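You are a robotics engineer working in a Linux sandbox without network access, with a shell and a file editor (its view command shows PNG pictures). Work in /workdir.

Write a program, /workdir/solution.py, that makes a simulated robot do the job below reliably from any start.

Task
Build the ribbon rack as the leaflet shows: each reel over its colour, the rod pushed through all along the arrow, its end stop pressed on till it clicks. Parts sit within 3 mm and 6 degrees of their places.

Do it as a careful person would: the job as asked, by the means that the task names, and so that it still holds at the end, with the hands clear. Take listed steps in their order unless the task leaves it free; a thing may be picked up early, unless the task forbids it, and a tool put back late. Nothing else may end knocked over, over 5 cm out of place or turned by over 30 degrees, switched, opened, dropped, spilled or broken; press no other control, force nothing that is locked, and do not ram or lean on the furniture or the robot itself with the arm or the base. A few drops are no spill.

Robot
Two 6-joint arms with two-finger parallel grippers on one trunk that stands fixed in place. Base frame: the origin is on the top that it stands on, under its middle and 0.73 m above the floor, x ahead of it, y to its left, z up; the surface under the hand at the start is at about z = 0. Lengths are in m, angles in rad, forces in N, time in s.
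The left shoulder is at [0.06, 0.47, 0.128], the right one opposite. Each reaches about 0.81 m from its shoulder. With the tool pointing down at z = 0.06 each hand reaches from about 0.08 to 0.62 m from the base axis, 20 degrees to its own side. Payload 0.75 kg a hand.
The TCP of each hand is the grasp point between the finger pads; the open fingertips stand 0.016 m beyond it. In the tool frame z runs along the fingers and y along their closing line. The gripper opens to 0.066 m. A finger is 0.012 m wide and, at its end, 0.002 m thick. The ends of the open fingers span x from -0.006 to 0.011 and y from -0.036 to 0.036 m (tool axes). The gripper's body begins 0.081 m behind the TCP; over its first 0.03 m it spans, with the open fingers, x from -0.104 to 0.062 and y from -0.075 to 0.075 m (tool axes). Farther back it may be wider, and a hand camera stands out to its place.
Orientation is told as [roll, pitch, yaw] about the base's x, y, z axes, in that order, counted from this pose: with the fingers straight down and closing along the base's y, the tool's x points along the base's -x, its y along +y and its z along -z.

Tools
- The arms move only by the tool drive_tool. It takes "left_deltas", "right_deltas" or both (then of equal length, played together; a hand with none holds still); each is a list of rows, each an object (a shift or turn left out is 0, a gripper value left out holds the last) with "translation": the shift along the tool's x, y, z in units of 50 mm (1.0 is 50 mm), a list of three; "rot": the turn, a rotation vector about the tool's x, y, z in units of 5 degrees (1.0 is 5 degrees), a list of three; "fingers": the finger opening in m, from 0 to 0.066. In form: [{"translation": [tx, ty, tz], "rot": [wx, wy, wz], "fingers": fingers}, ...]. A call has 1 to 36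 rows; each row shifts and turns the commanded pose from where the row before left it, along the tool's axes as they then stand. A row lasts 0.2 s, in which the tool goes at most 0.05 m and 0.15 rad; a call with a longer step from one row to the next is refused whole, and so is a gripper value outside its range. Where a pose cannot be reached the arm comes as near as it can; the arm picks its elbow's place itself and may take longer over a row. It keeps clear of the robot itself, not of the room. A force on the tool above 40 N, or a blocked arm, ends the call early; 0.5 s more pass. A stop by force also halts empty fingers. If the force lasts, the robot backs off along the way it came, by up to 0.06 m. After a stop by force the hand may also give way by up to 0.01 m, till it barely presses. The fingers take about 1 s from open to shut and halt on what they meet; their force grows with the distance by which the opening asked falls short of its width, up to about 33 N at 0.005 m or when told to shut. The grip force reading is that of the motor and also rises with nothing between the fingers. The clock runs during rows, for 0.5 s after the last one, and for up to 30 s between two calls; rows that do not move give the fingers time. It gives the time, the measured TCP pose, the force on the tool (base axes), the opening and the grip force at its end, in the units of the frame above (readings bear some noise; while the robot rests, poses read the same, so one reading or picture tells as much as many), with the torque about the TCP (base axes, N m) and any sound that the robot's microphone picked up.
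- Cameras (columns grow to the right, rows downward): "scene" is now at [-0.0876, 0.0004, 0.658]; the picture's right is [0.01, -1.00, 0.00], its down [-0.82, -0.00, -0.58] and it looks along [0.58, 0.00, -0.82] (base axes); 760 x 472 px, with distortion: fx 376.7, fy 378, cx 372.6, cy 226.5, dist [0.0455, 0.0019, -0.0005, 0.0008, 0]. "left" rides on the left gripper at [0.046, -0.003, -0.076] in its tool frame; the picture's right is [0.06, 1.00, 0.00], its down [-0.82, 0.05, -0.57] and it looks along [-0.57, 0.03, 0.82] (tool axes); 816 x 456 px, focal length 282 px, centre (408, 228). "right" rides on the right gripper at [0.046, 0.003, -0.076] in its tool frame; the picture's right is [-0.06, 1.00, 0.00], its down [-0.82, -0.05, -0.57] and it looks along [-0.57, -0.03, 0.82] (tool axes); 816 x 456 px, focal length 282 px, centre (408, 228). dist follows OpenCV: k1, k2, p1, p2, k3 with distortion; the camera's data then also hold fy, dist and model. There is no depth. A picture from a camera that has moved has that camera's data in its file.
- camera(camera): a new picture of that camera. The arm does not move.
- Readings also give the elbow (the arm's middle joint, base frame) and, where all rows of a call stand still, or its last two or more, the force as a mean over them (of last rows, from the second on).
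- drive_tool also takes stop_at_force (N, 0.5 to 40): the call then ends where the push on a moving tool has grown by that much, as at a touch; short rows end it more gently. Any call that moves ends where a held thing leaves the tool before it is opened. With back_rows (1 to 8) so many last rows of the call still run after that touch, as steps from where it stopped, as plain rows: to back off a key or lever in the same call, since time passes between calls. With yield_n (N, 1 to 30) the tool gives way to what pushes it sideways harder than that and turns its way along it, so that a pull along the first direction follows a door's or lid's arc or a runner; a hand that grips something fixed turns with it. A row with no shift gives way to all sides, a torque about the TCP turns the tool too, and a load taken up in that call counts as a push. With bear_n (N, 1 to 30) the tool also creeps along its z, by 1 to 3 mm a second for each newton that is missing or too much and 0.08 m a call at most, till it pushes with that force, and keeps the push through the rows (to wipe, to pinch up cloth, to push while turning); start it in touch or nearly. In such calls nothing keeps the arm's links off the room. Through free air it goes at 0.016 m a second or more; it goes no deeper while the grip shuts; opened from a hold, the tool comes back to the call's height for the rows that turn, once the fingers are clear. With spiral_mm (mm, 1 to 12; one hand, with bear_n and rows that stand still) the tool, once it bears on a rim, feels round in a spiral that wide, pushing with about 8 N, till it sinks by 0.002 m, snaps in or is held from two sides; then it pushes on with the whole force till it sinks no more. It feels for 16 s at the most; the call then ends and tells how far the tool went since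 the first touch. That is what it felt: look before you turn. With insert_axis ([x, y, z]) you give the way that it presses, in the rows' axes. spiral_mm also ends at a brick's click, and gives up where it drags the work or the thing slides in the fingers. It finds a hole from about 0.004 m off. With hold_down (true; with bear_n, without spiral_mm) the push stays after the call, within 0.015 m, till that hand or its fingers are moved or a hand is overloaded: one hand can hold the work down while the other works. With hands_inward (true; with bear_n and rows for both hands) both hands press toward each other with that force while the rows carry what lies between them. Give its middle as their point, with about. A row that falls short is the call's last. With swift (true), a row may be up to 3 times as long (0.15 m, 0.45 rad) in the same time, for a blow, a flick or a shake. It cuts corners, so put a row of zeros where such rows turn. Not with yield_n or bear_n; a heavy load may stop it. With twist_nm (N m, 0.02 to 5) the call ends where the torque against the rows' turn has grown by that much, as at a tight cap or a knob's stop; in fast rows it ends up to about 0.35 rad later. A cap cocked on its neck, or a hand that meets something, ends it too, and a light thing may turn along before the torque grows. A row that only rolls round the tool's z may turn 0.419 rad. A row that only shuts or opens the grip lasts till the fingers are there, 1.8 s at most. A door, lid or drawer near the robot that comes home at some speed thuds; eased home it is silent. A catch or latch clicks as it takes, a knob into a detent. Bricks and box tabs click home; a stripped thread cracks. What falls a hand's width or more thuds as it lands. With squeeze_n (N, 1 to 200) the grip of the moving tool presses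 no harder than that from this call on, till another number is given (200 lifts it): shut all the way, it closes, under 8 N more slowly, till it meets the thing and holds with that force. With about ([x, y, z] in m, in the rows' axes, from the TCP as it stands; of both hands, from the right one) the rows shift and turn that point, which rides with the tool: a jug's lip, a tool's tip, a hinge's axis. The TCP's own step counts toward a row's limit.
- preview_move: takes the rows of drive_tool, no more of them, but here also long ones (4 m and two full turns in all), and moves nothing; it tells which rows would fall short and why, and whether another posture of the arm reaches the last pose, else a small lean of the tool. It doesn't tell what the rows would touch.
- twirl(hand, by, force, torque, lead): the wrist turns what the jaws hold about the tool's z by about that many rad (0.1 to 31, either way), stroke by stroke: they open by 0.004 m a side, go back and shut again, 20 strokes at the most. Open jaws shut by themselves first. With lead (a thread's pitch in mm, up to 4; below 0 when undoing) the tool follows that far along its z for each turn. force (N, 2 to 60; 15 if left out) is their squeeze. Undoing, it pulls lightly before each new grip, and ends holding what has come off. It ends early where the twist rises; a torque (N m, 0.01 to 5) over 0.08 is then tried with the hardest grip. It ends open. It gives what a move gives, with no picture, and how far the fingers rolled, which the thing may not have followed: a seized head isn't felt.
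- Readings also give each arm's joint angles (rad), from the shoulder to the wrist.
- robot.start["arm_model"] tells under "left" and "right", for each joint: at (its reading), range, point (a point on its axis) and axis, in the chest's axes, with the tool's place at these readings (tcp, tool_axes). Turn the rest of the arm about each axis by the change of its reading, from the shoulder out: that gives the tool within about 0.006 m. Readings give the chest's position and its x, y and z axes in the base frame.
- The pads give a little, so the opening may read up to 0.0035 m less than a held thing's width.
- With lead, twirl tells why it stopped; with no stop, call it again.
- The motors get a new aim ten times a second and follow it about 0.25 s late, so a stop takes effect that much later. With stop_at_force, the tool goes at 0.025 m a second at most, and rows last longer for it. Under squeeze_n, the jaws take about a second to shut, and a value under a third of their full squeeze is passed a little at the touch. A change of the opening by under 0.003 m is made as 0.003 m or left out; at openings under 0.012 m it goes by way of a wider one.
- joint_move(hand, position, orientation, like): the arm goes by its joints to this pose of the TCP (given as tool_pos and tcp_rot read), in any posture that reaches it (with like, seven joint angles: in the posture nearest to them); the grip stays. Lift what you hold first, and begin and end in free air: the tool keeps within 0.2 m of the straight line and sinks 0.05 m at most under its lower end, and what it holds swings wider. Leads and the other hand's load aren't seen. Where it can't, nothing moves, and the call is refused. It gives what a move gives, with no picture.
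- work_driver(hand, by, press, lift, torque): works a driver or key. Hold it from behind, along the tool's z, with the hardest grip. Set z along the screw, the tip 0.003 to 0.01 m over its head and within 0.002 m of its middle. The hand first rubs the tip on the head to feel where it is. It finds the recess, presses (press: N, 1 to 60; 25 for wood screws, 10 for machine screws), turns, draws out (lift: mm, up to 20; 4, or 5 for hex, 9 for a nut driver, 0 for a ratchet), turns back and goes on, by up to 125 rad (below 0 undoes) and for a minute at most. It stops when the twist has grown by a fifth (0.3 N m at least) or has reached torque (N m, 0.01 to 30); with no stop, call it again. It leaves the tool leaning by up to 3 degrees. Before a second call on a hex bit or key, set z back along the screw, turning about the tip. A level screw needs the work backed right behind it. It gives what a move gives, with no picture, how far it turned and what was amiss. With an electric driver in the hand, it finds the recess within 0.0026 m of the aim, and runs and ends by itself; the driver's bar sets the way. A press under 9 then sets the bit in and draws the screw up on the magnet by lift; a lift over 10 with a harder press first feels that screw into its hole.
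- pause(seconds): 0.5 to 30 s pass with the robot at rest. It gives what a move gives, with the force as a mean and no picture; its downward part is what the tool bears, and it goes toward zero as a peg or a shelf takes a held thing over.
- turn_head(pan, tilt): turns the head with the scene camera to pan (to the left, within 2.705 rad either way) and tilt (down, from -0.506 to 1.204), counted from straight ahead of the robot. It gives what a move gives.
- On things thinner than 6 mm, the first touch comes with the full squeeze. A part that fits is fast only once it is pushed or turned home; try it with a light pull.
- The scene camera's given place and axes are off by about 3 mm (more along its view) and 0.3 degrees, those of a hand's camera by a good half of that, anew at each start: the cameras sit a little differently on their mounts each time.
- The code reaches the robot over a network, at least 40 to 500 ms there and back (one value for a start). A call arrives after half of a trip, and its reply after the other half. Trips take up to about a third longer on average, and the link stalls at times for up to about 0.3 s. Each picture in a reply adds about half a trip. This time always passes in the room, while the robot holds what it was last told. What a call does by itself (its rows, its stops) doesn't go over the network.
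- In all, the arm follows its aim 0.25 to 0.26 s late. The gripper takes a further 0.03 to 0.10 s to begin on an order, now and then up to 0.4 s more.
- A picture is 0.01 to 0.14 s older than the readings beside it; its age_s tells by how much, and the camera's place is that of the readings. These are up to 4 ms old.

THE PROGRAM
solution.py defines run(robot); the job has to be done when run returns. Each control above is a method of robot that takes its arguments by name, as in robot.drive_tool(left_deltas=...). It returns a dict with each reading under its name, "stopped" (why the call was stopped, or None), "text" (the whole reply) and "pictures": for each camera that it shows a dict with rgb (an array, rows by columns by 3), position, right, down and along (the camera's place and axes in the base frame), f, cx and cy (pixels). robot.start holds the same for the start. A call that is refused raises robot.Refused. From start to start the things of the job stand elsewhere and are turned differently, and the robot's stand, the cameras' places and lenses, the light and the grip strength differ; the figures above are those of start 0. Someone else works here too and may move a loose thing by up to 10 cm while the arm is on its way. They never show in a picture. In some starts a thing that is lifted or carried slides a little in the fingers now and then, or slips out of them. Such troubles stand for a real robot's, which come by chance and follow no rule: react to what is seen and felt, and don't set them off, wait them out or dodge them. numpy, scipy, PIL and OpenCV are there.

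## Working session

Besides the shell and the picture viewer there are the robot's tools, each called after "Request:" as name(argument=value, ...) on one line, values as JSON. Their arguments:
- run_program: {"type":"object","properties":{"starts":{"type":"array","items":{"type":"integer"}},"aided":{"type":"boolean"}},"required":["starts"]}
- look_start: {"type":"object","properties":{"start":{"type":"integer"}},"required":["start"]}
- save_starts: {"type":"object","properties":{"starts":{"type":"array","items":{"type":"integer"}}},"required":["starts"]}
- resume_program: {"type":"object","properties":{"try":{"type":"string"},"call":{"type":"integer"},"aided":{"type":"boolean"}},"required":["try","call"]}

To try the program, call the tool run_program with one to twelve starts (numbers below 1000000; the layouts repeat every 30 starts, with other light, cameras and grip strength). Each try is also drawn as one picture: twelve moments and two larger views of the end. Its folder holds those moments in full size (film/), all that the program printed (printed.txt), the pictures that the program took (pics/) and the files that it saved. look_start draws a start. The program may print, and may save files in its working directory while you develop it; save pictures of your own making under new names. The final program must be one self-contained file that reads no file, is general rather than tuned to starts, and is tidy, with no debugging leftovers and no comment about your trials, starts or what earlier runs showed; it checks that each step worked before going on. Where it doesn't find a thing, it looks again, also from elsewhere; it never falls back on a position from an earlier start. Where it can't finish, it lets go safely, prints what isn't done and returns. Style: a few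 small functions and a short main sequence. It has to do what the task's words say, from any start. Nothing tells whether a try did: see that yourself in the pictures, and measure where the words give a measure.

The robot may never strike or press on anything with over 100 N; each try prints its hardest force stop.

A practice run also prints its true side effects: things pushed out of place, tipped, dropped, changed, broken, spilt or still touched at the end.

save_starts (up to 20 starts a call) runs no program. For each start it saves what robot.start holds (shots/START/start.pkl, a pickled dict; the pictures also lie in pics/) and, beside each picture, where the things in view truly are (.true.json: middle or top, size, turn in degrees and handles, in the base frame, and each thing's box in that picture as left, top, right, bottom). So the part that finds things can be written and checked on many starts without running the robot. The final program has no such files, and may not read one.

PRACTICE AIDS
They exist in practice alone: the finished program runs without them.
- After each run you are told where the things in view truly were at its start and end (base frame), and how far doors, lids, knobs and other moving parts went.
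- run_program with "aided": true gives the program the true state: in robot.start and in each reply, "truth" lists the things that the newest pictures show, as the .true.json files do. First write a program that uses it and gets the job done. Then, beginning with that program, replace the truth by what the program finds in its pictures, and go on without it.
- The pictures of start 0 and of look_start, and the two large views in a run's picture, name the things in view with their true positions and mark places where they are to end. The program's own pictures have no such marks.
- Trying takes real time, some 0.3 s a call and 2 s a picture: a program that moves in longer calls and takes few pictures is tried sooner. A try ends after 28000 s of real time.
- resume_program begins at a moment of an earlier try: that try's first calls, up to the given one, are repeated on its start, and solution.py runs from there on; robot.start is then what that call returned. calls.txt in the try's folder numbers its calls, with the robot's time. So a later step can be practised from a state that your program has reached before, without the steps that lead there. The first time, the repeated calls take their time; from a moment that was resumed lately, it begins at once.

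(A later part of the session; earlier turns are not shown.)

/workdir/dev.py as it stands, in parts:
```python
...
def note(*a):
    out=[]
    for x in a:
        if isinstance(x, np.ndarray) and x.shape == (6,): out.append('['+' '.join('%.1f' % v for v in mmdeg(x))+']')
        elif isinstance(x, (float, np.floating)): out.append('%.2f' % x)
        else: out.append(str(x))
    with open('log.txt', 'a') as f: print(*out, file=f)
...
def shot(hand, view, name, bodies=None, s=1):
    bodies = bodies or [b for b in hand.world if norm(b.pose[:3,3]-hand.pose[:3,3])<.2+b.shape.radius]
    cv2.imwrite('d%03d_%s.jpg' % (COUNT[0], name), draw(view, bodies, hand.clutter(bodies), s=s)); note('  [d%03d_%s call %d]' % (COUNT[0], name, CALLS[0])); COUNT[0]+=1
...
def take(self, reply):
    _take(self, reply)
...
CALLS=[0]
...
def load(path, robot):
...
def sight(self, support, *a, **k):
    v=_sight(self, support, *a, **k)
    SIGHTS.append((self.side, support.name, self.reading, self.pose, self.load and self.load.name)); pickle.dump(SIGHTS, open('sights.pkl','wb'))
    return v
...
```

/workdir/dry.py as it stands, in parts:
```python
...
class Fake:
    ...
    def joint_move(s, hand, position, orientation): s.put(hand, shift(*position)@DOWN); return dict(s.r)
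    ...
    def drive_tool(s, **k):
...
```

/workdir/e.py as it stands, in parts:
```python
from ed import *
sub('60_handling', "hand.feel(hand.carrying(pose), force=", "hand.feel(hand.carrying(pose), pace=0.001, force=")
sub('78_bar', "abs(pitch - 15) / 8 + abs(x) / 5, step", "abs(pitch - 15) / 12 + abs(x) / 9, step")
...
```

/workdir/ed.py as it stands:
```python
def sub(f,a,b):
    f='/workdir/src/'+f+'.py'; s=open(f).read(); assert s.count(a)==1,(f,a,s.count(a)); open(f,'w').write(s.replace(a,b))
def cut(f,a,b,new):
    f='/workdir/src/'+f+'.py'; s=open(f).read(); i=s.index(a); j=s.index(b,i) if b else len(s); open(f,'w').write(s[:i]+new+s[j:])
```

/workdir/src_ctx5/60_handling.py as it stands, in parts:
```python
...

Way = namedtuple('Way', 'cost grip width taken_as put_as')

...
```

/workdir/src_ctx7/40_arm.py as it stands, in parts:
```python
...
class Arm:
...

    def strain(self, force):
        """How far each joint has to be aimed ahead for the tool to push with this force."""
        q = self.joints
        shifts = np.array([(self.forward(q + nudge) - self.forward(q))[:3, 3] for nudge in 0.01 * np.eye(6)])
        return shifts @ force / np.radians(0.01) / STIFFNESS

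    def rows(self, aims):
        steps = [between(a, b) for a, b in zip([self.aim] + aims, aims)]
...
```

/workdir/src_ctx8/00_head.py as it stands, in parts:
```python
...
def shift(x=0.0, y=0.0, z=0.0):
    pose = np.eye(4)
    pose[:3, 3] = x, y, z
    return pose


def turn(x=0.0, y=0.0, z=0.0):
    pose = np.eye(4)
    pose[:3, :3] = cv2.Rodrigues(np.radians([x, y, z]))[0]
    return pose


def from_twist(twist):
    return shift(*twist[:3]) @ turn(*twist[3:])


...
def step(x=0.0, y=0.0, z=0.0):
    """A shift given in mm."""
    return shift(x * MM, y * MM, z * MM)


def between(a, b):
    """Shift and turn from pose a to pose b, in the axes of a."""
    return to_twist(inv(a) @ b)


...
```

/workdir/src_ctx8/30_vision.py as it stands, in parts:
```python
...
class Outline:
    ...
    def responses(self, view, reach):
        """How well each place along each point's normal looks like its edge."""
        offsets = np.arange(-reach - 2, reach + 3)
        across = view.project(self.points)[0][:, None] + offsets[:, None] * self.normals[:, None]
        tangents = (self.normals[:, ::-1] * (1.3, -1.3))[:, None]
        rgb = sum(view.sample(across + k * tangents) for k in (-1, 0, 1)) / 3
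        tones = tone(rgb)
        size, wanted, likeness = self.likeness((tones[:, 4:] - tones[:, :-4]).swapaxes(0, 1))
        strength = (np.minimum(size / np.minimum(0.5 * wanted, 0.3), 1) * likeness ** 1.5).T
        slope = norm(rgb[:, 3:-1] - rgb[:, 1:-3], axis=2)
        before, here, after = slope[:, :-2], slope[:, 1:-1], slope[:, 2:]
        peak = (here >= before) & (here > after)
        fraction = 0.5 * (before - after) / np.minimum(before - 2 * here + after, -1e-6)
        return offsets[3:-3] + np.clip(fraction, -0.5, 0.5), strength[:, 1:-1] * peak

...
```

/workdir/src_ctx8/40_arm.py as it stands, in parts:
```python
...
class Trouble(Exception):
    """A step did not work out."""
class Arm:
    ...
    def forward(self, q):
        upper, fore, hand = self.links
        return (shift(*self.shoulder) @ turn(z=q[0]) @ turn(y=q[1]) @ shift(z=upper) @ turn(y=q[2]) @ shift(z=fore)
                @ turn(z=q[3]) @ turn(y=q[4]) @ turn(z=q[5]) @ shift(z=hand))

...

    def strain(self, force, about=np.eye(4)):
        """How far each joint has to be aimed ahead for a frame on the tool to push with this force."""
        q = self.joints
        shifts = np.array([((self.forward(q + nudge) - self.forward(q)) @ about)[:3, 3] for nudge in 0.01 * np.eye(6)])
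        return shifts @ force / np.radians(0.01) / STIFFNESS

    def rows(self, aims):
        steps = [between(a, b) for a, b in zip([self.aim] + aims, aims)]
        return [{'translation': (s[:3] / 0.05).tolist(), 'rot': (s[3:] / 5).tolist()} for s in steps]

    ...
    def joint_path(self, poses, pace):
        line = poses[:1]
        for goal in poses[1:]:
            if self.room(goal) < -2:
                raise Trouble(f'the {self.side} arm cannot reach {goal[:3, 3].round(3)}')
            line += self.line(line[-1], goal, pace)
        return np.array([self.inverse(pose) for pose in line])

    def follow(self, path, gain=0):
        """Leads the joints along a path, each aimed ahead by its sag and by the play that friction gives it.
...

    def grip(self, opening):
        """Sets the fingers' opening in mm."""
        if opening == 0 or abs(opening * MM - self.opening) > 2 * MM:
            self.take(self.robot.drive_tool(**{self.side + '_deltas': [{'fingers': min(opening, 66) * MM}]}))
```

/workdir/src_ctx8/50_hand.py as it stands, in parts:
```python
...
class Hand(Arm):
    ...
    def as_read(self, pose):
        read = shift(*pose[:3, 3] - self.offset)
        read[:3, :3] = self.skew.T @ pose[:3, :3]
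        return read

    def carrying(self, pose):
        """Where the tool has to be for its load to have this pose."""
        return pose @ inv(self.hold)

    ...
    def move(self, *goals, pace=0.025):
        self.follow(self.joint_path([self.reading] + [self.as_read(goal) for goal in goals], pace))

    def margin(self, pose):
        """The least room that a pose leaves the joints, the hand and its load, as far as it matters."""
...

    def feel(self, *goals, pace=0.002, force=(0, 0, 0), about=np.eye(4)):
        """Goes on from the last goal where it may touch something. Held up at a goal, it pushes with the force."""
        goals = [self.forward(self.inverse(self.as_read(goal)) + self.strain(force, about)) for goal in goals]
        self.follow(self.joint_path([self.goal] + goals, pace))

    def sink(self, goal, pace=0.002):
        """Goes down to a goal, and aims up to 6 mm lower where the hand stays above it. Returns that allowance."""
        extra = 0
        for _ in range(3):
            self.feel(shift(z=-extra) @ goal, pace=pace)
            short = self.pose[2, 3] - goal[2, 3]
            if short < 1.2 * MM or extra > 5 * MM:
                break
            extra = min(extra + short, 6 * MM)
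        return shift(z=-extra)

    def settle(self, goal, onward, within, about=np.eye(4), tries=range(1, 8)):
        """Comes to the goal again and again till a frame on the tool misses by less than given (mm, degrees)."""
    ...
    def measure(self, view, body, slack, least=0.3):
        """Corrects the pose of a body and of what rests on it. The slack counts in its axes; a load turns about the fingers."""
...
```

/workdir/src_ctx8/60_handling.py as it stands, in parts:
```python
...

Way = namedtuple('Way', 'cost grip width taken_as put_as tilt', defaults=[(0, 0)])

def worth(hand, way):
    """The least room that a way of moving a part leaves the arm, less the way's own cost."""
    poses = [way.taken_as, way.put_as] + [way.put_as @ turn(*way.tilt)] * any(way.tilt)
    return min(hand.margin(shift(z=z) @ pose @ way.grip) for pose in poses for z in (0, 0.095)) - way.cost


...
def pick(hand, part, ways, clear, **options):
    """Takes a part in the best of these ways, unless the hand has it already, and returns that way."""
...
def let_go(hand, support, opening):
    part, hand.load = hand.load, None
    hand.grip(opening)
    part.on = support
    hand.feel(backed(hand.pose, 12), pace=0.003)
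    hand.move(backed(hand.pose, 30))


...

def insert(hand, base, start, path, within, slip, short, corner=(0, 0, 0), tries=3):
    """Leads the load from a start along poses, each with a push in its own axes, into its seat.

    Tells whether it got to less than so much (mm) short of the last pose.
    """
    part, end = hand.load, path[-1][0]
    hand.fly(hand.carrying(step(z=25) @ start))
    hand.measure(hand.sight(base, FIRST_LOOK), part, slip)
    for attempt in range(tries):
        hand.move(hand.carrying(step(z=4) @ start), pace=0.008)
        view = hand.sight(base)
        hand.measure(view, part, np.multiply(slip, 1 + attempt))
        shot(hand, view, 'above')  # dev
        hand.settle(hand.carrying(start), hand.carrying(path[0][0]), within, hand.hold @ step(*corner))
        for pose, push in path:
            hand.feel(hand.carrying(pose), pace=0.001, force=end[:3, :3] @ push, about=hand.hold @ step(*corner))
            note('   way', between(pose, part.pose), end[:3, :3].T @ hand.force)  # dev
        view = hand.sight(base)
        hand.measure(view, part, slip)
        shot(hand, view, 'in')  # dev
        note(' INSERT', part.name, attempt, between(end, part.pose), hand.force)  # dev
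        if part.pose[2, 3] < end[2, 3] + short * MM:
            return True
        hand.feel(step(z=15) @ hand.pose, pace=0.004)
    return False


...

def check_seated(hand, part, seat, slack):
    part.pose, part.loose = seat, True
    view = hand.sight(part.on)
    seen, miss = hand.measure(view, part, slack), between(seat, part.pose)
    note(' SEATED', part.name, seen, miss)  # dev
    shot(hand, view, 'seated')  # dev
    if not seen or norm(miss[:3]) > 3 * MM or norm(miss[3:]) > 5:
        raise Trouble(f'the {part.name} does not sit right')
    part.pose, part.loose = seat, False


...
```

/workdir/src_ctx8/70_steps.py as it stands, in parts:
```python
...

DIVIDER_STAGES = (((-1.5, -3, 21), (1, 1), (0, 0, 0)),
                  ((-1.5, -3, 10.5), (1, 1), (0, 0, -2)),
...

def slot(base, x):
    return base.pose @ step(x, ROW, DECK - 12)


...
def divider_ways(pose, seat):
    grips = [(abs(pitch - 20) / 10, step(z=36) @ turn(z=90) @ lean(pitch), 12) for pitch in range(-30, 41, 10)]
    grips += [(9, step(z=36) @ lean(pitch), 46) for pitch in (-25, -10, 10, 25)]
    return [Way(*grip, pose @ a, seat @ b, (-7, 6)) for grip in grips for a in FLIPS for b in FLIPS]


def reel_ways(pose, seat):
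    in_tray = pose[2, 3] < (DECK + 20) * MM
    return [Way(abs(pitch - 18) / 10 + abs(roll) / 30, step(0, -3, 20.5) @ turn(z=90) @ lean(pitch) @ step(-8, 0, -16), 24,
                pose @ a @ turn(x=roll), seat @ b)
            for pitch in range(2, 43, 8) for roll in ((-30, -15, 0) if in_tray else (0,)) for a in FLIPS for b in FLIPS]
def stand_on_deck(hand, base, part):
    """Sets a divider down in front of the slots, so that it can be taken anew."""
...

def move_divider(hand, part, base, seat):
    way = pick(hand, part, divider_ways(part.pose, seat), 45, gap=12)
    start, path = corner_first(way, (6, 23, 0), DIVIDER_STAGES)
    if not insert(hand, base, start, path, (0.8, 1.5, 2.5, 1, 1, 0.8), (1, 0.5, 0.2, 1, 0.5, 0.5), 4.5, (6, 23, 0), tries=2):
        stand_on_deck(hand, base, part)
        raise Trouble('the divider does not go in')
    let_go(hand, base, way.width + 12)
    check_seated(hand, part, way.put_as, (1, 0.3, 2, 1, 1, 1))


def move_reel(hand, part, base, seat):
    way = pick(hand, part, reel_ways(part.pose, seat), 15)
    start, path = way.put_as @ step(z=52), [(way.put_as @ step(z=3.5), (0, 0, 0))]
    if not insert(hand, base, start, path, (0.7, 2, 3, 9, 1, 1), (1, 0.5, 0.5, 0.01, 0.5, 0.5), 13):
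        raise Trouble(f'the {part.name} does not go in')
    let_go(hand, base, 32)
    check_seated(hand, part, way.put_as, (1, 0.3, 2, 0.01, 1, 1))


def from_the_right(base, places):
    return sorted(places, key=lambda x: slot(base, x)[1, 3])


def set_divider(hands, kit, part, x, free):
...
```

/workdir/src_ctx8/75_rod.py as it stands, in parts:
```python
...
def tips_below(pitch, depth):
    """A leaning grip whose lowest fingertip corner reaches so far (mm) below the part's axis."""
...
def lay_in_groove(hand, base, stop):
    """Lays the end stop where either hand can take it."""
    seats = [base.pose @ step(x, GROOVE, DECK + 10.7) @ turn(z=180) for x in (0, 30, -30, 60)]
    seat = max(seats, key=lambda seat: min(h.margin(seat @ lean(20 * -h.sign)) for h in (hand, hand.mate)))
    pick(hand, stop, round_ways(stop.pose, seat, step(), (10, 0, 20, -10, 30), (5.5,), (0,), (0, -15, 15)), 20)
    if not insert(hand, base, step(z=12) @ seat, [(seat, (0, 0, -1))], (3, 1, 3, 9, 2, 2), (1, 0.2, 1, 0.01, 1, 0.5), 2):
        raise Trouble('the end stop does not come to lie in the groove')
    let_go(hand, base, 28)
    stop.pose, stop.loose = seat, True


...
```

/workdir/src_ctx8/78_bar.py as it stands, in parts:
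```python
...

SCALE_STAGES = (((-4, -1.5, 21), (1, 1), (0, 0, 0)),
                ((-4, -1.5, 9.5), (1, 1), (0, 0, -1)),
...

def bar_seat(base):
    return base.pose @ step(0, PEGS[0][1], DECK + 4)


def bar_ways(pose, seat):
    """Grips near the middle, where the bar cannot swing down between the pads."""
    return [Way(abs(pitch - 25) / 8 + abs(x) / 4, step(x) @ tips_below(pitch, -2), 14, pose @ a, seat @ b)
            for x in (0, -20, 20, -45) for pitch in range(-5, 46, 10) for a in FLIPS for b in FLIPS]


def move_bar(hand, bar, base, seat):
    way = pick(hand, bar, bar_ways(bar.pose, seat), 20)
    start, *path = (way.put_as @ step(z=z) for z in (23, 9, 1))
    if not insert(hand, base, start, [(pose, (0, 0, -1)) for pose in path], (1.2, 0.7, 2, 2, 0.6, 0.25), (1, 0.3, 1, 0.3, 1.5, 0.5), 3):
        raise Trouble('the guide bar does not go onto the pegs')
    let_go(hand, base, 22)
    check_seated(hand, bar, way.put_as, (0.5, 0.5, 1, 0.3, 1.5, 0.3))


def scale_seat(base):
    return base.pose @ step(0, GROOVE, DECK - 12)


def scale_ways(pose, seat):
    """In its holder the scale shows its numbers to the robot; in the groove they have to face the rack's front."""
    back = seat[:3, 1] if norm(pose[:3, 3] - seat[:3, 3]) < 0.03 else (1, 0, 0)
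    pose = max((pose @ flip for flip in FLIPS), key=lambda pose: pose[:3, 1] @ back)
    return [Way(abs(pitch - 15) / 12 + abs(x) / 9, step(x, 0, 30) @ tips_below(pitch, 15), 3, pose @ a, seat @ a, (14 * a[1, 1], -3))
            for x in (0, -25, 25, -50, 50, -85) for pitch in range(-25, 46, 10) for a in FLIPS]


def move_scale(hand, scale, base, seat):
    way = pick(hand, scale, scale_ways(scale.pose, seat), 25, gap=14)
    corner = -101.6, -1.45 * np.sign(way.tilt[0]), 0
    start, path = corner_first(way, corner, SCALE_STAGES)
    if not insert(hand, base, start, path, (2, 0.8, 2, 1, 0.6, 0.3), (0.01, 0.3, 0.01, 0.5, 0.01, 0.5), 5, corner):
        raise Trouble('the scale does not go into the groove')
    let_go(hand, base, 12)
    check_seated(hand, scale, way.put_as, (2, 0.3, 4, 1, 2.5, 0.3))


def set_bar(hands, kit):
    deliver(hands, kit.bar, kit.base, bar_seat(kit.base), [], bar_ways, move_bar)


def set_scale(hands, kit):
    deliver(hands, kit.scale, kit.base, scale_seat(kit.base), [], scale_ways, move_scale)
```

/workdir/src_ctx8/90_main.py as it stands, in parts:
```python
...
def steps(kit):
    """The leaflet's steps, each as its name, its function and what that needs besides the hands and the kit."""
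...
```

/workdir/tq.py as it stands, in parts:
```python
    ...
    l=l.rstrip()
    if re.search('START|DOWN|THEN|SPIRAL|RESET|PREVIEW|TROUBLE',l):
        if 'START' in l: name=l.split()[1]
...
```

```bash
cd /workdir; python3 - <<'EOF'
from ed import *
# saturation
sub('30_vision',"""        strength = (np.minimum(size / np.minimum(0.5 * wanted, 0.3), 1) * likeness ** 1.5).T
""","""        brighter = np.where(self.steps[:, :1, None] > 0, rgb[:, 4:] - rgb[:, :-4], rgb[:, :-4] - rgb[:, 4:]).min(2) > 30
        burnt = brighter & (np.maximum(rgb[:, 4:], rgb[:, :-4]).max(2) > 245)
        strength = np.maximum((np.minimum(size / np.minimum(0.5 * wanted, 0.3), 1) * likeness ** 1.5).T, 0.7 * burnt)
""")
sub('40_arm','''    def grip(self, opening):''','''    def jump(self, pose):
        """Goes by the joints to a pose, which is then the aim whatever that was before."""
        angles = Rotation.from_matrix(pose[:3, :3] @ DOWN[:3, :3]).as_euler('xyz')
        self.take(self.robot.joint_move(hand=self.side, position=pose[:3, 3].tolist(), orientation=angles.tolist(),
                                        like=self.reply[self.side + '_joint angles']))
        self.aim = self.goal = pose

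    def grip(self, opening):''')
cut('50_hand','    def feel(self','    def sink(self','''    def feel(self, *goals, pace=0.002):
        """Goes on from the last goal where it may touch something."""
        self.follow(self.joint_path([self.goal] + [self.as_read(goal) for goal in goals], pace))

    def spiral(self):
        """Bears down and feels round for an opening. Tells whether the load sank; if not, it is lifted off."""
        before = self.reading  # dev
        self.take(self.robot.drive_tool(**{self.side + '_deltas': [{}] * 3}, bear_n=6, spiral_mm=3,
                                        insert_axis=(-self.pose[2, :3]).tolist()))
        self.aim = self.goal = self.reading
        note('  SPIRAL', ((self.reading - before)[:3, 3] * 1000).round(1), self.reply['stopped'])  # dev
        if self.reply['stopped']:
            return True
        self.feel(step(z=35) @ self.pose, pace=0.004)
        self.jump(self.reading)
        return False

''')
cut('60_handling','def insert(','def check_seated','''def height(part, seat):
    return (part.pose[2, 3] - seat[2, 3]) / MM


def lower(hand, seat, heights, rim):
    """Lowers the load from height to height above its seat (mm). Tells whether it got past the rim without being held up."""
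    for z in heights:
        hand.feel(hand.carrying(step(z=z) @ seat))
        note('  DOWN', z, between(seat, hand.load.pose), hand.force, CALLS[0])  # dev
        if height(hand.load, seat) > max(z + 3, rim - 2):
            return False
    return True


def insert(hand, base, start, enter, within, slip, tries=4):
    """Lines the load up at a start right above its place, and calls enter till that tells that it went in."""
    part = hand.load
    hand.fly(hand.carrying(step(z=25) @ start))
    hand.measure(hand.sight(base, FIRST_LOOK), part, slip)
    for attempt in range(tries):
        hand.move(hand.carrying(step(z=4) @ start), pace=0.008)
        view = hand.sight(base)
        hand.measure(view, part, np.multiply(slip, 2 if attempt else 1))
        shot(hand, view, 'above')  # dev
        hand.settle(hand.carrying(start), hand.carrying(step(z=-10) @ start), within, hand.hold)
        note(' START', part.name, attempt, between(start, part.pose), CALLS[0])  # dev
        if enter():
            note(' INSERT ok', part.name, attempt)  # dev
            return True
        note(' INSERT failed', part.name, attempt)  # dev
        hand.feel(step(z=max(height(part, start) * -1, 2)) @ hand.pose, pace=0.004)
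    return False


def is_down(hand, base, seat, slip, short):
    """Looks whether the load has got to less than so much (mm) above its seat."""
    view = hand.sight(base)
    hand.measure(view, hand.load, slip)
    shot(hand, view, 'in')  # dev
    note('  THEN', between(seat, hand.load.pose), CALLS[0])  # dev
    return height(hand.load, seat) < short


''')
cut('70_steps','DIVIDER_STAGES','def slot(','')
sub('70_steps',", pose @ a, seat @ b, (-7, 6))",", pose @ a, seat @ b)")
cut('70_steps','def move_divider','def from_the_right','''def move_divider(hand, part, base, seat):
    def enter():
        return lower(hand, seat, (14, 7, 0.5), 12) and is_down(hand, base, seat, slip, 4.5)
    way = pick(hand, part, divider_ways(part.pose, seat), 45, gap=12)
    seat, slip = way.put_as, (1, 0.5, 0.2, 1, 0.5, 0.5)
    if not insert(hand, base, step(z=22) @ seat, enter, (0.6, 0.7, 2.5, 1, 1, 0.5), slip):
        stand_on_deck(hand, base, part)
        raise Trouble('the divider does not go in')
    let_go(hand, base, way.width + 12)
    check_seated(hand, part, seat, (1, 0.3, 2, 1, 1, 1))


def move_reel(hand, part, base, seat):
    def enter():
        return lower(hand, seat, (3.5,), 18) and is_down(hand, base, seat, slip, 16)
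    seat, slip = pick(hand, part, reel_ways(part.pose, seat), 15).put_as, (1, 0.5, 0.5, 0.01, 0.5, 0.5)
    if not insert(hand, base, step(z=52) @ seat, enter, (0.7, 2, 3, 9, 1, 1), slip):
        raise Trouble(f'the {part.name} does not go in')
    let_go(hand, base, 32)
    check_seated(hand, part, seat, (1, 0.3, 2, 0.01, 1, 1))


''')
sub('75_rod',"insert(hand, base, step(z=12) @ seat, [(seat, (0, 0, -1))], (3, 1, 3, 9, 2, 2), (1, 0.2, 1, 0.01, 1, 0.5), 2)","insert(hand, base, step(z=12) @ seat, lambda: lower(hand, seat, (-1,), 4), (3, 1, 3, 9, 2, 2), (1, 0.2, 1, 0.01, 1, 0.5))")
cut('78_bar','SCALE_STAGES','def bar_seat','')
cut('78_bar','def bar_ways','def scale_seat','''def bar_ways(pose, seat):
    """Grips near the middle, where the bar cannot swing down between the pads."""
    return [Way(abs(pitch - 5) / 8 + abs(x - 15) / 6, step(x) @ tips_below(pitch, -2), 14, pose @ a, seat @ b)
            for x in (15, -15, -40) for pitch in range(-15, 46, 10) for a in FLIPS for b in FLIPS]


def measure_resting(hand, base, seat, level):
    """Where the load lies level at a known height (mm) above its seat, the picture tells how far along it is held."""
    part, view = hand.load, hand.sight(base)
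    part.pose = seat @ from_twist(between(seat, part.pose) * (1, 1, 0, 1, 0, 1)) @ step(z=level)
    hand.measure(view, part, (3, 0.3, 0.01, 0.3, 0.01, 0.5))
    shot(hand, view, 'resting')  # dev
    note('  THEN resting', between(seat, part.pose), CALLS[0])  # dev


def move_bar(hand, bar, base, seat):
    def enter():
        if lower(hand, seat, (11, 4, -1), PEG_TIPS):
            return is_down(hand, base, seat, slip, 3.5)
        measure_resting(hand, base, seat, PEG_TIPS)
    seat, slip = pick(hand, bar, bar_ways(bar.pose, seat), 20).put_as, (0.01, 0.3, 0.3, 0.3, 1.5, 0.5)
    if not insert(hand, base, step(z=25) @ seat, enter, (1, 0.7, 2, 2, 0.6, 0.25), slip, tries=6):
        raise Trouble('the guide bar does not go onto the pegs')
    let_go(hand, base, 22)
    check_seated(hand, bar, seat, (0.5, 0.5, 1, 0.3, 1.5, 0.3))


''')
sub('78_bar','def bar_seat','PEG_TIPS, GROOVE_DEPTH = 16.3, 12\n\n\ndef bar_seat')
cut('78_bar','def scale_ways','def set_bar','''def scale_ways(pose, seat):
    """In its holder the scale shows its numbers to the robot; in the groove they have to face the rack's front."""
    back = seat[:3, 1] if norm(pose[:3, 3] - seat[:3, 3]) < 0.03 else (1, 0, 0)
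    pose = max((pose @ flip for flip in FLIPS), key=lambda pose: pose[:3, 1] @ back)
    return [Way(abs(pitch - 5) / 12 + abs(x) / 6, step(x, 0, 30) @ tips_below(pitch, 15), 3, pose @ a, seat @ a)
            for x in (0, -25, 25, -50, 50, -85) for pitch in range(-25, 46, 10) for a in FLIPS]


def slide_home(hand, seat):
    """With one end in the groove, slides the scale along till the other end drops in."""
    start = between(seat, hand.load.pose)[0] / MM
    for x in (0, 2, 4, 6, 8, 4, 0, -2, -4, -6):
        hand.feel(hand.carrying(seat @ step(start + x, 0, -1)))
        note('  THEN slide', x, between(seat, hand.load.pose), hand.force, CALLS[0])  # dev
        if height(hand.load, seat) < 3:
            return True
    return False


def move_scale(hand, scale, base, seat):
    def enter():
        sunk = lower(hand, seat @ step(-3), (7,), GROOVE_DEPTH) or hand.spiral()
        return sunk and height(scale, seat) < 9 and slide_home(hand, seat) and is_down(hand, base, seat, slip, 3.5)
    seat, slip = pick(hand, scale, scale_ways(scale.pose, seat), 25, gap=14).put_as, (0.01, 0.3, 0.01, 0.5, 0.01, 0.5)
    if not insert(hand, base, seat @ step(-3, 0, 21), enter, (1.5, 0.5, 2, 1, 0.6, 0.2), slip, tries=6):
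        raise Trouble('the scale does not go into the groove')
    let_go(hand, base, 12)
    check_seated(hand, scale, seat, (2, 0.3, 4, 1, 2.5, 0.3))


''')
sub('60_handling',"Way = namedtuple('Way', 'cost grip width taken_as put_as tilt', defaults=[(0, 0)])","Way = namedtuple('Way', 'cost grip width taken_as put_as')")
sub('60_handling',"""    poses = [way.taken_as, way.put_as] + [way.put_as @ turn(*way.tilt)] * any(way.tilt)
    return min(hand.margin(shift(z=z) @ pose @ way.grip) for pose in poses for z in (0, 0.095)) - way.cost""","""    return min(hand.margin(shift(z=z) @ pose @ way.grip) for pose in (way.taken_as, way.put_as) for z in (0, 0.095)) - way.cost""")
cut('40_arm','    def strain(self','    def rows(self','''    def strain(self, force):
        """How far each joint has to be aimed ahead for the tool to push with this force."""
        q = self.joints
        shifts = np.array([(self.forward(q + nudge) - self.forward(q))[:3, 3] for nudge in 0.01 * np.eye(6)])
        return shifts @ force / np.radians(0.01) / STIFFNESS

''')
EOF
python3 t40.py | sed -n 2p
cat > solution.py <<'EOF'
import sys; sys.path.insert(0,'/workdir')
import dev
from dev import *
_insert=dev.insert
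def insert(hand, base, start, enter, within, slip, tries=4):
    n=[{'divider':2,'guide bar':3,'scale':4}[hand.load.name]]
    def again():
        ok=enter(); note(' TRIAL', hand.load.name, bool(ok)); n[0]-=1
        return ok and n[0]<=0
    return _insert(hand, base, start, again, within, slip, tries+n[0]-1)
dev.insert=insert
_steps=dev.steps
def some(kit):
    s=_steps(kit); return s[:4]+s[-2:]
dev.steps=some
_run=run
def run(robot):
    _run(robot); robot.camera(camera='scene')
EOF
sed -i "s/'START|DOWN|THEN|SPIRAL|RESET|PREVIEW|TROUBLE'/'START|DOWN|THEN|SPIRAL|TRIAL|TROUBLE|SEATED|WAY|STOPPED'/" tq.py; python3 -c "import dev"
```

```text
(np.float64(0.703353252492026), 191, array([-0.004,  0.001, -0.002, -0.11 , -2.456, -0.17 ]))
```

Request:
run_program(starts=[66,64,74], aided=true)

```text
start 66: the program ran to its end; ended at 1176 s after 703 calls; force stops 0; side effects: none; picture: runs/053_start66/film.png
truly, at the start (base frame, m): rack base middle [0.344, -0.059, 0.021], turned -97.0 degrees; divider middle [0.212, 0.34, 0.037], turned -120.0 degrees; divider middle [0.19, 0.302, 0.037], turned -120.0 degrees; divider middle [0.168, 0.264, 0.037], turned -120.0 degrees; divider middle [0.146, 0.226, 0.037], turned -120.0 degrees; divider middle [0.124, 0.188, 0.037], turned -120.0 degrees; divider middle [0.102, 0.15, 0.037], turned -120.0 degrees; red ribbon reel middle [0.342, 0.229, 0.034], turned -4.0 degrees; yellow ribbon reel middle [0.353, 0.394, 0.034], turned -4.0 degrees; green ribbon reel middle [0.338, 0.174, 0.034], turned -4.0 degrees; blue ribbon reel middle [0.346, 0.284, 0.034], turned -4.0 degrees; purple ribbon reel middle [0.349, 0.339, 0.034], turned -4.0 degrees; reel rod middle [0.216, -0.407, 0.025],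 turned 2.0 degrees; guide bar middle [0.522, -0.377, 0.005], turned -160.0 degrees; brass inch scale middle [0.199, -0.089, 0.019], turned -114.0 degrees; black end stop middle [0.267, -0.403, 0.016], turned -178.0 degrees
truly, at the end (base frame, m): rack base middle [0.343, -0.06, 0.021], turned -97.0 degrees; divider middle [0.211, 0.34, 0.037], turned -120.0 degrees; divider middle [0.189, 0.302, 0.037], turned -120.0 degrees; divider middle [0.364, -0.042, 0.041], turned 83.0 degrees; divider middle [0.359, -0.082, 0.041], turned 83.0 degrees; divider middle [0.354, -0.122, 0.041], turned 83.0 degrees; divider middle [0.349, -0.161, 0.041], turned 83.0 degrees; red ribbon reel middle [0.342, 0.229, 0.034], turned -4.0 degrees; yellow ribbon reel middle [0.353, 0.394, 0.034], turned -4.0 degrees; green ribbon reel middle [0.338, 0.174, 0.034], turned -4.0 degrees; blue ribbon reel middle [0.346, 0.284, 0.034], turned -4.0 degrees; purple ribbon reel middle [0.349, 0.339, 0.034], turned -4.0 degrees; reel rod middle [0.216, -0.407, 0.025], turned 2.0 degrees; guide bar middle [0.316, -0.056, 0.031], turned -97.0 degrees; brass inch scale middle [0.296, -0.054, 0.025], turned -97.0 degrees; black end stop middle [0.267, -0.403, 0.016], turned -178.0 degrees
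divider 1: the divider does not go in
divider 3: the divider does not go in
divider 4: the divider does not go in

start 64: the program ran to its end; ended at 1829 s after 1062 calls; force stops 0; side effects: none; picture: runs/053_start64/film.png
truly, at the start (base frame, m): rack base middle [0.398, -0.056, 0.021], turned -75.0 degrees; divider middle [0.241, 0.324, 0.037], turned -113.0 degrees; divider middle [0.224, 0.284, 0.037], turned -113.0 degrees; divider middle [0.206, 0.244, 0.037], turned -113.0 degrees; divider middle [0.189, 0.203, 0.037], turned -113.0 degrees; divider middle [0.171, 0.163, 0.037], turned -113.0 degrees; divider middle [0.154, 0.122, 0.037], turned -113.0 degrees; red ribbon reel middle [0.438, 0.229, 0.034], turned 1.0 degrees; yellow ribbon reel middle [0.435, 0.394, 0.034], turned 1.0 degrees; green ribbon reel middle [0.438, 0.174, 0.034], turned 1.0 degrees; blue ribbon reel middle [0.437, 0.284, 0.034], turned 1.0 degrees; purple ribbon reel middle [0.436, 0.339, 0.034], turned 1.0 degrees; reel rod middle [0.231, -0.362, 0.025], turned -15.0 degrees; guide bar middle [0.505, -0.412, 0.005], turned -98.0 degrees; brass inch scale middle [0.223, -0.114, 0.019], turned -66.0 degrees; black end stop middle [0.28, -0.373, 0.016], turned 165.0 degrees
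truly, at the end (base frame, m): rack base middle [0.397, -0.057, 0.021], turned -75.0 degrees; divider middle [0.241, 0.329, 0.037], turned -114.0 degrees; divider middle [0.223, 0.289, 0.037], turned -114.0 degrees; divider middle [0.41, -0.033, 0.041], turned -75.0 degrees; divider middle [0.42, -0.071, 0.041], turned -75.0 degrees; divider middle [0.431, -0.11, 0.041], turned -75.0 degrees; divider middle [0.441, -0.148, 0.041], turned -75.0 degrees; red ribbon reel middle [0.438, 0.229, 0.034], turned 1.0 degrees; yellow ribbon reel middle [0.435, 0.394, 0.034], turned 1.0 degrees; green ribbon reel middle [0.438, 0.174, 0.034], turned 1.0 degrees; blue ribbon reel middle [0.437, 0.284, 0.034], turned 1.0 degrees; purple ribbon reel middle [0.436, 0.339, 0.034], turned 1.0 degrees; reel rod middle [0.231, -0.362, 0.025], turned -15.0 degrees; guide bar middle [0.371, -0.065, 0.031], turned -75.0 degrees; brass inch scale middle [0.351, -0.069, 0.025], turned -75.0 degrees; black end stop middle [0.28, -0.373, 0.016], turned 165.0 degrees
divider 1: the divider does not go in
divider 1: the divider does not go in
divider 2: the divider does not go in
divider 2: the divider does not go in
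divider 3: the divider does not go in

start 74: the program ran to its end; ended at 1196 s after 585 calls; force stops 0; side effects: none; picture: runs/053_start74/film.png
truly, at the start (base frame, m): rack base middle [0.277, -0.065, 0.021], turned 105.0 degrees; divider middle [0.092, 0.309, 0.037], turned -93.0 degrees; divider middle [0.089, 0.265, 0.037], turned -93.0 degrees; divider middle [0.087, 0.221, 0.037], turned -93.0 degrees; divider middle [0.085, 0.177, 0.037], turned -93.0 degrees; divider middle [0.082, 0.133, 0.037], turned -93.0 degrees; divider middle [0.08, 0.089, 0.037], turned -93.0 degrees; red ribbon reel middle [0.324, 0.235, 0.034], turned -9.0 degrees; yellow ribbon reel middle [0.349, 0.398, 0.034], turned -9.0 degrees; green ribbon reel middle [0.316, 0.181, 0.034], turned -9.0 degrees; blue ribbon reel middle [0.332, 0.29, 0.034], turned -9.0 degrees; purple ribbon reel middle [0.341, 0.344, 0.034], turned -9.0 degrees; reel rod middle [0.187, -0.406, 0.025], turned 8.0 degrees; guide bar middle [0.371, -0.366, 0.005], turned -80.0 degrees; brass inch scale middle [0.106, -0.058, 0.019], turned -108.0 degrees; black end stop middle [0.238, -0.397, 0.016], turned -172.0 degrees
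truly, at the end (base frame, m): rack base middle [0.277, -0.065, 0.021], turned 105.0 degrees; divider middle [0.092, 0.311, 0.037], turned -93.0 degrees; divider middle [0.09, 0.267, 0.037], turned -93.0 degrees; divider middle [0.254, -0.051, 0.041], turned -75.0 degrees; divider middle [0.264, -0.089, 0.041], turned -75.0 degrees; divider middle [0.275, -0.128, 0.041], turned 105.0 degrees; divider middle [0.285, -0.167, 0.041], turned 105.0 degrees; red ribbon reel middle [0.324, 0.235, 0.034], turned -9.0 degrees; yellow ribbon reel middle [0.349, 0.398, 0.034], turned -9.0 degrees; green ribbon reel middle [0.316, 0.181, 0.034], turned -9.0 degrees; blue ribbon reel middle [0.332, 0.29, 0.034], turned -9.0 degrees; purple ribbon reel middle [0.341, 0.344, 0.034], turned -9.0 degrees; reel rod middle [0.187, -0.406, 0.025], turned 8.0 degrees; guide bar middle [0.304, -0.058, 0.031], turned 105.0 degrees; brass inch scale middle [0.325, -0.059, 0.031], turned 105.0 degrees; black end stop middle [0.238, -0.397, 0.016], turned -172.0 degrees
divider 1: the divider does not go in
```

```bash
cd /workdir; for r in 66 64 74; do echo == $r; grep -E "TRIAL|WAY" runs/053_start$r/log.txt | awk '/WAY/{printf "\n%s w%s: ", $2, $6; next} {printf "%s%s ", substr($2,1,1), ($NF=="True"?"+":"-")}'; echo; done; python3 tq.py 053_start64 | cut -c1-135 | head -64
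```

```text
== 66

left w12: d- d- d- d- d- 
right w12: d+ d+ 
left w12: d- d- d- d- d+ 
right w12: d+ d+ 
left w12: d+ d- d- d- d- 
right w12: d+ d+ 
left w12: d- d- d- d- d- 
right w12: d- d+ 
right w14: g- g- g- g- g+ 
right w3: s+ s- s+ s+ 
== 64

left w12: d+ d+ 
right w12: d- d- d- d- d- 
right w12: d- d- d- d- d- 
right w12: d+ d- d+ 
left w12: d+ d- d+ 
right w12: d+ d- d- d- d- 
right w12: d- d- d- d- d- 
right w12: d+ d+ 
left w12: d+ d+ 
right w12: d+ d- d- d- d- 
right w12: d+ d+ 
left w12: d+ d- d+ 
right w12: d+ d+ 
right w14: g+ g+ g- g- g- g+ 
right w3: s+ s+ s+ s+ 
== 74

left w12: d+ d+ 
right w12: d- d- d- d- d- 
right w12: d+ d+ 
left w12: d- d+ 
right w12: d+ d+ 
left w12: d- d+ 
right w12: d+ d+ 
left w12: d- d- d+ 
right w14: g- g+ g- g+ 
right w3: s+ s+ s+ s+ 
 WAY left 16.00 0.00 0.00 12 [-85.0, 18.0, 112.0, 26.0, 44.0, -79.0] [-60.0, 49.0, 60.0, 21.0, 67.0, -82.0] 
 START divider 0 [-0.5 -0.3 -1.6 -0.1 0.1 0.1] 37    T(-100 16 62) yaw 1 tilt 1 [0.031, 0.093]
  DOWN 14 [1.2 -0.3 15.3 0.0 -0.1 -0.2] [ 0.4 -1.7  3.7] 38    T(-99 16 57) yaw 0 tilt 1 [0.026, 0.088]
  DOWN 7 [1.1 0.1 10.0 0.2 -0.1 -0.2] [ 1.  -2.9  7.4] 39    T(-99 16 51) yaw 0 tilt 1 [0.021, 0.082]
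  DOWN 0.50 [0.9 0.7 0.7 0.3 -0.1 -0.3] [ 0.3 -1.6  3.8] 40    T(-100 16 42) yaw 0 tilt 1 [0.012, 0.073]
  THEN [0.4 1.2 0.7 0.1 -0.2 -0.1] 41    T(-100 16 42) yaw 0 tilt 1 [0.012, 0.073]
 TRIAL divider True 
 START divider 1 [0.2 -0.8 0.2 -0.2 -0.0 -0.0] 52    T(-100 17 64) yaw 0 tilt 1 [0.033, 0.094]
  DOWN 14 [1.2 -0.2 15.1 -0.2 0.2 -0.1] [1.  0.9 3. ] 53    T(-99 18 57) yaw -1 tilt 1 [0.026, 0.087]
  DOWN 7 [0.9 0.4 9.7 0.0 0.2 -0.2] [ 2.  -3.4  8.4] 54    T(-99 18 51) yaw -1 tilt 1 [0.021, 0.082]
  DOWN 0.50 [0.2 0.5 1.8 0.0 0.2 -0.1] [-0.2  2.4  2.3] 55    T(-100 18 43) yaw -1 tilt 1 [0.013, 0.074]
  THEN [0.1 1.1 1.4 -0.1 0.1 -0.0] 56    T(-100 18 43) yaw -1 tilt 1 [0.012, 0.074]
 TRIAL divider True 
 SEATED divider True [0.1 0.0 -0.1 -0.1 -0.2 -0.3] 
 WAY right 14.79 1.00 0.00 12 [65.0, 55.0, 51.0, -27.0, 56.0, 61.0] [46.0, 32.0, 93.0, -28.0, 33.0, 52.0] 
 START divider 0 [-0.5 -0.5 0.5 0.1 0.1 -0.2] 92    T(99 16 57) yaw -1 tilt 1 [0.026, 0.088]
  DOWN 14 [0.0 -0.3 13.2 -0.3 -0.0 -0.2] [1.  1.9 3.9] 93    T(101 17 48) yaw -1 tilt 1 [0.017, 0.079]
  DOWN 7 [-0.1 -0.2 6.8 -0.3 -0.0 -0.2] [1.8 2.9 3.7] 94    T(101 17 42) yaw -1 tilt 1 [0.011, 0.073]
  DOWN 0.50 [-0.4 0.3 5.5 0.1 -0.1 -0.1] [-4.2 -2.4 14. ] 95    T(100 17 41) yaw -1 tilt 1 [0.01, 0.071]
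  THEN [-0.1 0.5 5.7 0.0 -0.1 -0.1] 96    T(100 17 41) yaw -1 tilt 1 [0.01, 0.071]
 TRIAL divider False 
 START divider 1 [-0.3 -0.3 -1.2 -0.2 0.1 0.3] 107    T(100 17 56) yaw 0 tilt 0 [0.025, 0.086]
  DOWN 14 [0.7 0.6 16.5 0.1 -0.1 -0.2] [-2.9  0.2 11.4] 108    T(101 18 52) yaw -1 tilt 1 [0.021, 0.082]
  DOWN 7 [-0.1 1.1 16.2 0.5 -0.0 -0.3] [-8.  -4.2 17.5] 109    T(100 18 52) yaw -1 tilt 1 [0.021, 0.082]
 TRIAL divider False 
 START divider 2 [-0.7 0.1 0.2 0.2 0.3 0.0] 122    T(100 17 55) yaw -1 tilt 1 [0.024, 0.086]
  DOWN 14 [0.6 0.8 18.9 0.3 -0.3 -0.1] [-3.6 -2.5 12. ] 123    T(101 18 51) yaw -1 tilt 1 [0.021, 0.082]
 TRIAL divider False 
 START divider 3 [0.6 -0.3 -0.3 0.1 -0.0 -0.1] 136    T(101 17 55) yaw -1 tilt 1 [0.024, 0.085]
  DOWN 14 [0.2 -0.3 13.9 -0.4 -0.0 -0.2] [-0.3  0.7  3.6] 137    T(101 17 46) yaw -1 tilt 0 [0.016, 0.077]
  DOWN 7 [-0.4 0.3 8.0 -0.3 -0.0 0.1] [-1.   0.9  6.5] 138    T(100 17 41) yaw -1 tilt 1 [0.01, 0.071]
  DOWN 0.50 [-0.5 0.5 7.7 0.3 -0.0 0.1] [-6.1 -3.5 16. ] 139    T(100 17 41) yaw 0 tilt 1 [0.01, 0.071]
  THEN [-0.3 0.4 7.7 0.1 -0.2 -0.0] 140    T(100 17 41) yaw 0 tilt 1 [0.01, 0.071]
 TRIAL divider False 
 START divider 4 [0.1 -0.1 -0.5 0.1 0.1 0.2] 147    T(100 17 54) yaw 0 tilt 0 [0.023, 0.085]
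  DOWN 14 [0.2 0.5 14.4 -0.1 -0.3 -0.0] [0.4 2.2 3.2] 148    T(101 17 47) yaw 0 tilt 1 [0.017, 0.078]
  DOWN 7 [0.1 0.4 7.9 -0.1 -0.2 -0.1] [0.4 0.5 5.6] 149    T(100 18 41) yaw -1 tilt 1 [0.01, 0.071]
  DOWN 0.50 [-0.3 0.5 7.7 0.1 -0.2 -0.0] [-7.5 -5.3 17.2] 150    T(100 17 41) yaw -1 tilt 1 [0.01, 0.071]
  THEN [-0.3 0.4 7.6 0.1 -0.3 -0.1] 151    T(100 17 41) yaw -1 tilt 1 [0.01, 0.071]
 TRIAL divider False 
TROUBLE divider 1 the divider does not go in 
 WAY right 16.00 0.00 0.00 12 [50.0, 28.0, 92.0, -16.0, 44.0, 45.0] [44.0, 35.0, 84.0, -14.0, 44.0, 37.0] 
 START divider 0 [0.6 -0.6 -0.7 -0.0 -0.2 -0.1] 192    T(101 17 53) yaw -1 tilt 2 [0.022, 0.085]
  DOWN 14 [-0.8 -0.8 14.5 -0.0 -0.2 0.1] [1.  2.  3.6] 193    T(99 16 47) yaw 0 tilt 2 [0.015, 0.078]
  DOWN 7 [-0.6 -0.3 9.4 0.1 -0.2 0.3] [1.3 2.  8.1] 194    T(99 16 41) yaw 0 tilt 3 [0.01, 0.073]
  DOWN 0.50 [-0.9 1.1 8.1 0.6 -0.1 0.2] [-3.  -0.5 17.1] 195    T(100 18 41) yaw 0 tilt 1 [0.01, 0.071]
  THEN [-0.4 1.0 8.3 0.4 -0.4 0.1] 196    T(100 18 41) yaw 0 tilt 1 [0.01, 0.071]
 TRIAL divider False 
 START divider 1 [-0.3 -0.2 0.1 0.2 0.1 -0.1] 207    T(100 17 54) yaw -1 tilt 0 [0.024, 0.085]
  DOWN 14 [0.6 -0.2 15.2 -0.3 -0.2 0.0] [1.  1.5 4.2] 208    T(101 17 47) yaw 0 tilt 0 [0.017, 0.078]
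  DOWN 7 [0.4 -0.1 8.4 -0.3 -0.2 0.0] [1.  2.1 6.4] 209    T(101 17 41) yaw 0 tilt 0 [0.01, 0.071]
  DOWN 0.50 [0.1 0.6 8.3 0.1 -0.1 0.1] [-2.9 -0.7 17.2] 210    T(100 18 41) yaw 0 tilt 0 [0.01, 0.071]
  THEN [-0.0 0.5 8.3 -0.1 -0.1 0.0] 211    T(100 18 41) yaw 0 tilt 1 [0.01, 0.071]
 TRIAL divider False 
 START divider 2 [-0.2 -0.3 0.3 0.1 0.2 0.0] 220    T(101 17 54) yaw 0 tilt 0 [0.024, 0.085]
  DOWN 14 [0.4 0.1 14.2 0.0 -0.1 0.0] [1.8 2.  3.4] 221    T(101 17 46) yaw 0 tilt 0 [0.016, 0.077]
  DOWN 7 [0.4 0.1 8.5 0.1 -0.1 0.0] [1.1 1.8 6.2] 222    T(101 17 41) yaw 0 tilt 0 [0.01, 0.071]
  DOWN 0.50 [0.1 0.8 8.3 0.5 0.0 0.1] [-2.1  0.1 14.3] 223    T(100 18 41) yaw 0 tilt 0 [0.01, 0.071]
  THEN [0.0 0.6 8.1 0.2 0.1 0.0] 224    T(100 18 41) yaw 0 tilt 0 [0.01, 0.071]
 TRIAL divider False 
 START divider 3 [-0.1 0.6 -1.0 -0.2 -0.2 -0.1] 233    T(100 18 53) yaw 0 tilt 1 [0.023, 0.084]
  DOWN 14 [0.2 0.4 18.9 -0.1 -0.3 -0.0] [-2.7 -0.6 13.7] 234    T(100 18 51) yaw -1 tilt 1 [0.021, 0.082]
 TRIAL divider False 
 START divider 4 [-0.0 0.1 1.7 0.3 0.1 -0.2] 241    T(100 17 56) yaw -1 tilt 0 [0.025, 0.087]Traceback (most recent call last):
  File "/workdir/tq.py", line 22, in <module>
    print(l[:200], tru(int(m.group(1)),name) if m else '')
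    ~~~~~^^^^^^^^^^^^^^^^^^^^^^^^^^^^^^^^^^^^^^^^^^^^^^^^^
BrokenPipeError: [Errno 32] Broken pipe
```

```bash
cd /workdir; grep -n "" runs/053_start64/log.txt | grep -vE "back|forth" | awk -F: '$1>85 && $1<150' | cut -c1-170; python3 tr.py 053_start64 divider 56 93 | sed -e 's/(-[0-9][0-9][0-9] -[0-9]* 37) yaw -\?[0-9]* tilt 0 z \[0.006, 0.067\] |\?//g' | cut -c1-130
```

```text
86:  sight left base 0.89 856 [-0.8 0.4 0.1 -0.1 0.4 -0.3]
87:  measure left divider 0.55 123 [0.1 0.0 -0.1 -0.1 -0.2 -0.3]
88: SEATED divider True [0.1 0.0 -0.1 -0.1 -0.2 -0.3]
89:  [d006_seated call 60]
90: WAY right 14.79 1.00 0.00 12 [65.0, 55.0, 51.0, -27.0, 56.0, 61.0] [46.0, 32.0, 93.0, -28.0, 33.0, 52.0]
91:  sight right base 0.86 948 [-3.6 3.5 1.0 0.5 -1.4 -2.1]
92:  sight right base 0.85 995 [0.0 0.4 -0.4 -0.0 0.0 -0.1]
93:  measure right divider 0.64 123 [-0.0 -0.2 0.0 -0.0 0.0 -0.1]
94:  [d007_pick call 69]
97:   settle 0 [2.1 -1.0 2.1 -0.1 0.1 0.2]
100:   settle 1 [2.6 -0.3 2.6 0.3 0.2 -0.2]
103:   settle 2 [1.2 -0.2 1.0 0.3 0.1 -0.2]
104:  at part [-0.2 -0.6 1.2 -0.1 -0.2 0.3]
105:  hold 10.90 [0.0 1.7 1.6 0.5 -0.0 0.0]
106:  sight right base 0.84 791 [-0.8 0.4 0.0 0.2 0.5 -0.6]
107:  measure right divider 0.60 85 [0.2 -0.1 0.0 -0.2 0.2 0.0]
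108:  sight right base 0.85 927 [0.1 0.3 0.1 -0.1 -0.0 -0.1]
109:  measure right divider 0.52 86 [-0.0 -0.2 -0.0 -0.2 0.1 -0.0]
110:  [d008_above call 84]
113:   settle 0 [-0.8 0.2 0.8 0.1 0.5 0.0]
116:   settle 1 [1.4 0.3 -1.2 0.1 -0.0 -0.4]
119:   settle 2 [-1.1 0.6 0.7 0.2 0.0 0.1]
122:   settle 3 [-0.5 -0.5 0.5 0.1 0.1 -0.2]
123: START divider 0 [-0.5 -0.5 0.5 0.1 0.1 -0.2] 92
124:  DOWN 14 [0.0 -0.3 13.2 -0.3 -0.0 -0.2] [1.  1.9 3.9] 93
125:  DOWN 7 [-0.1 -0.2 6.8 -0.3 -0.0 -0.2] [1.8 2.9 3.7] 94
126:  DOWN 0.50 [-0.4 0.3 5.5 0.1 -0.1 -0.1] [-4.2 -2.4 14. ] 95
127:  sight right base 0.86 706 [0.2 0.2 0.1 -0.0 -0.1 -0.1]
128:  measure right divider 0.54 63 [0.1 -0.1 -0.0 -0.0 0.1 0.0]
129:  [d009_in call 96]
130:  THEN [-0.1 0.5 5.7 0.0 -0.1 -0.1] 96
131: TRIAL divider False
132: INSERT failed divider 0
133:  sight right base 0.85 919 [-0.0 -0.1 -0.1 0.0 0.1 0.0]
134:  measure right divider 0.54 85 [-0.1 -0.3 0.0 -0.1 -0.1 -0.0]
135:  [d010_above call 99]
138:   settle 0 [-1.0 -0.7 -0.3 -0.1 0.2 -0.0]
141:   settle 1 [1.0 0.3 -0.4 0.0 -0.0 -0.3]
144:   settle 2 [0.8 0.6 -1.1 -0.0 -0.3 -0.0]
147:   settle 3 [-0.3 -0.3 -1.2 -0.2 0.1 0.3]
148: START divider 1 [-0.3 -0.3 -1.2 -0.2 0.1 0.3] 107
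149:  DOWN 14 [0.7 0.6 16.5 0.1 -0.1 -0.2] [-2.9  0.2 11.4] 108
56 left      (-100 18 43) yaw -1 tilt 1 z [0.012, 0.074]  base [0.398, -0.056]
57       (-100 19 41) yaw 0 tilt 0 z [0.01, 0.071]  base [0.398, -0.056]
78       (-100 18 41) yaw -1 tilt 0 z [0.01, 0.071]  base [0.398, -0.056]
79       (-101 19 55) yaw 0 tilt 0 z [0.024, 0.085]  base [0.398, -0.056]
80       (-100 18 130) yaw 1 tilt 1 z [0.099, 0.161]  base [0.398, -0.056]
81       (101 17 82) yaw -1 tilt 1 z [0.051, 0.113]  base [0.398, -0.056]
82 right      (101 18 82) yaw -1 tilt 1 z [0.051, 0.113]  base [0.398, -0.056]
83       (101 17 62) yaw -1 tilt 1 z [0.031, 0.093]  base [0.398, -0.056]
84 right      (101 17 61) yaw -1 tilt 1 z [0.031, 0.092]  base [0.398, -0.056]
85       (97 16 66) yaw 0 tilt 2 z [0.035, 0.098]  base [0.398, -0.056]
86       (100 17 58) yaw -1 tilt 1 z [0.027, 0.089]  base [0.398, -0.056]
87       (98 17 64) yaw 0 tilt 2 z [0.033, 0.095]  base [0.398, -0.056]
88       (102 18 56) yaw -1 tilt 1 z [0.024, 0.087]  base [0.398, -0.056]
89       (96 17 66) yaw 0 tilt 2 z [0.035, 0.097]  base [0.398, -0.056]
90       (99 17 57) yaw 0 tilt 1 z [0.026, 0.089]  base [0.398, -0.056]
91       (97 18 66) yaw 0 tilt 2 z [0.034, 0.097]  base [0.398, -0.056]
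92       (99 16 57) yaw -1 tilt 1 z [0.026, 0.088]  base [0.398, -0.056]
93       (101 17 48) yaw -1 tilt 1 z [0.017, 0.079]  base [0.398, -0.056]
```

```bash
cd /workdir; python3 mont.py runs/053_start64/d002_above.jpg runs/053_start64/d007_pick.jpg runs/053_start64/d008_above.jpg runs/053_start64/d009_in.jpg -c 2
```

```text
(no output)
```

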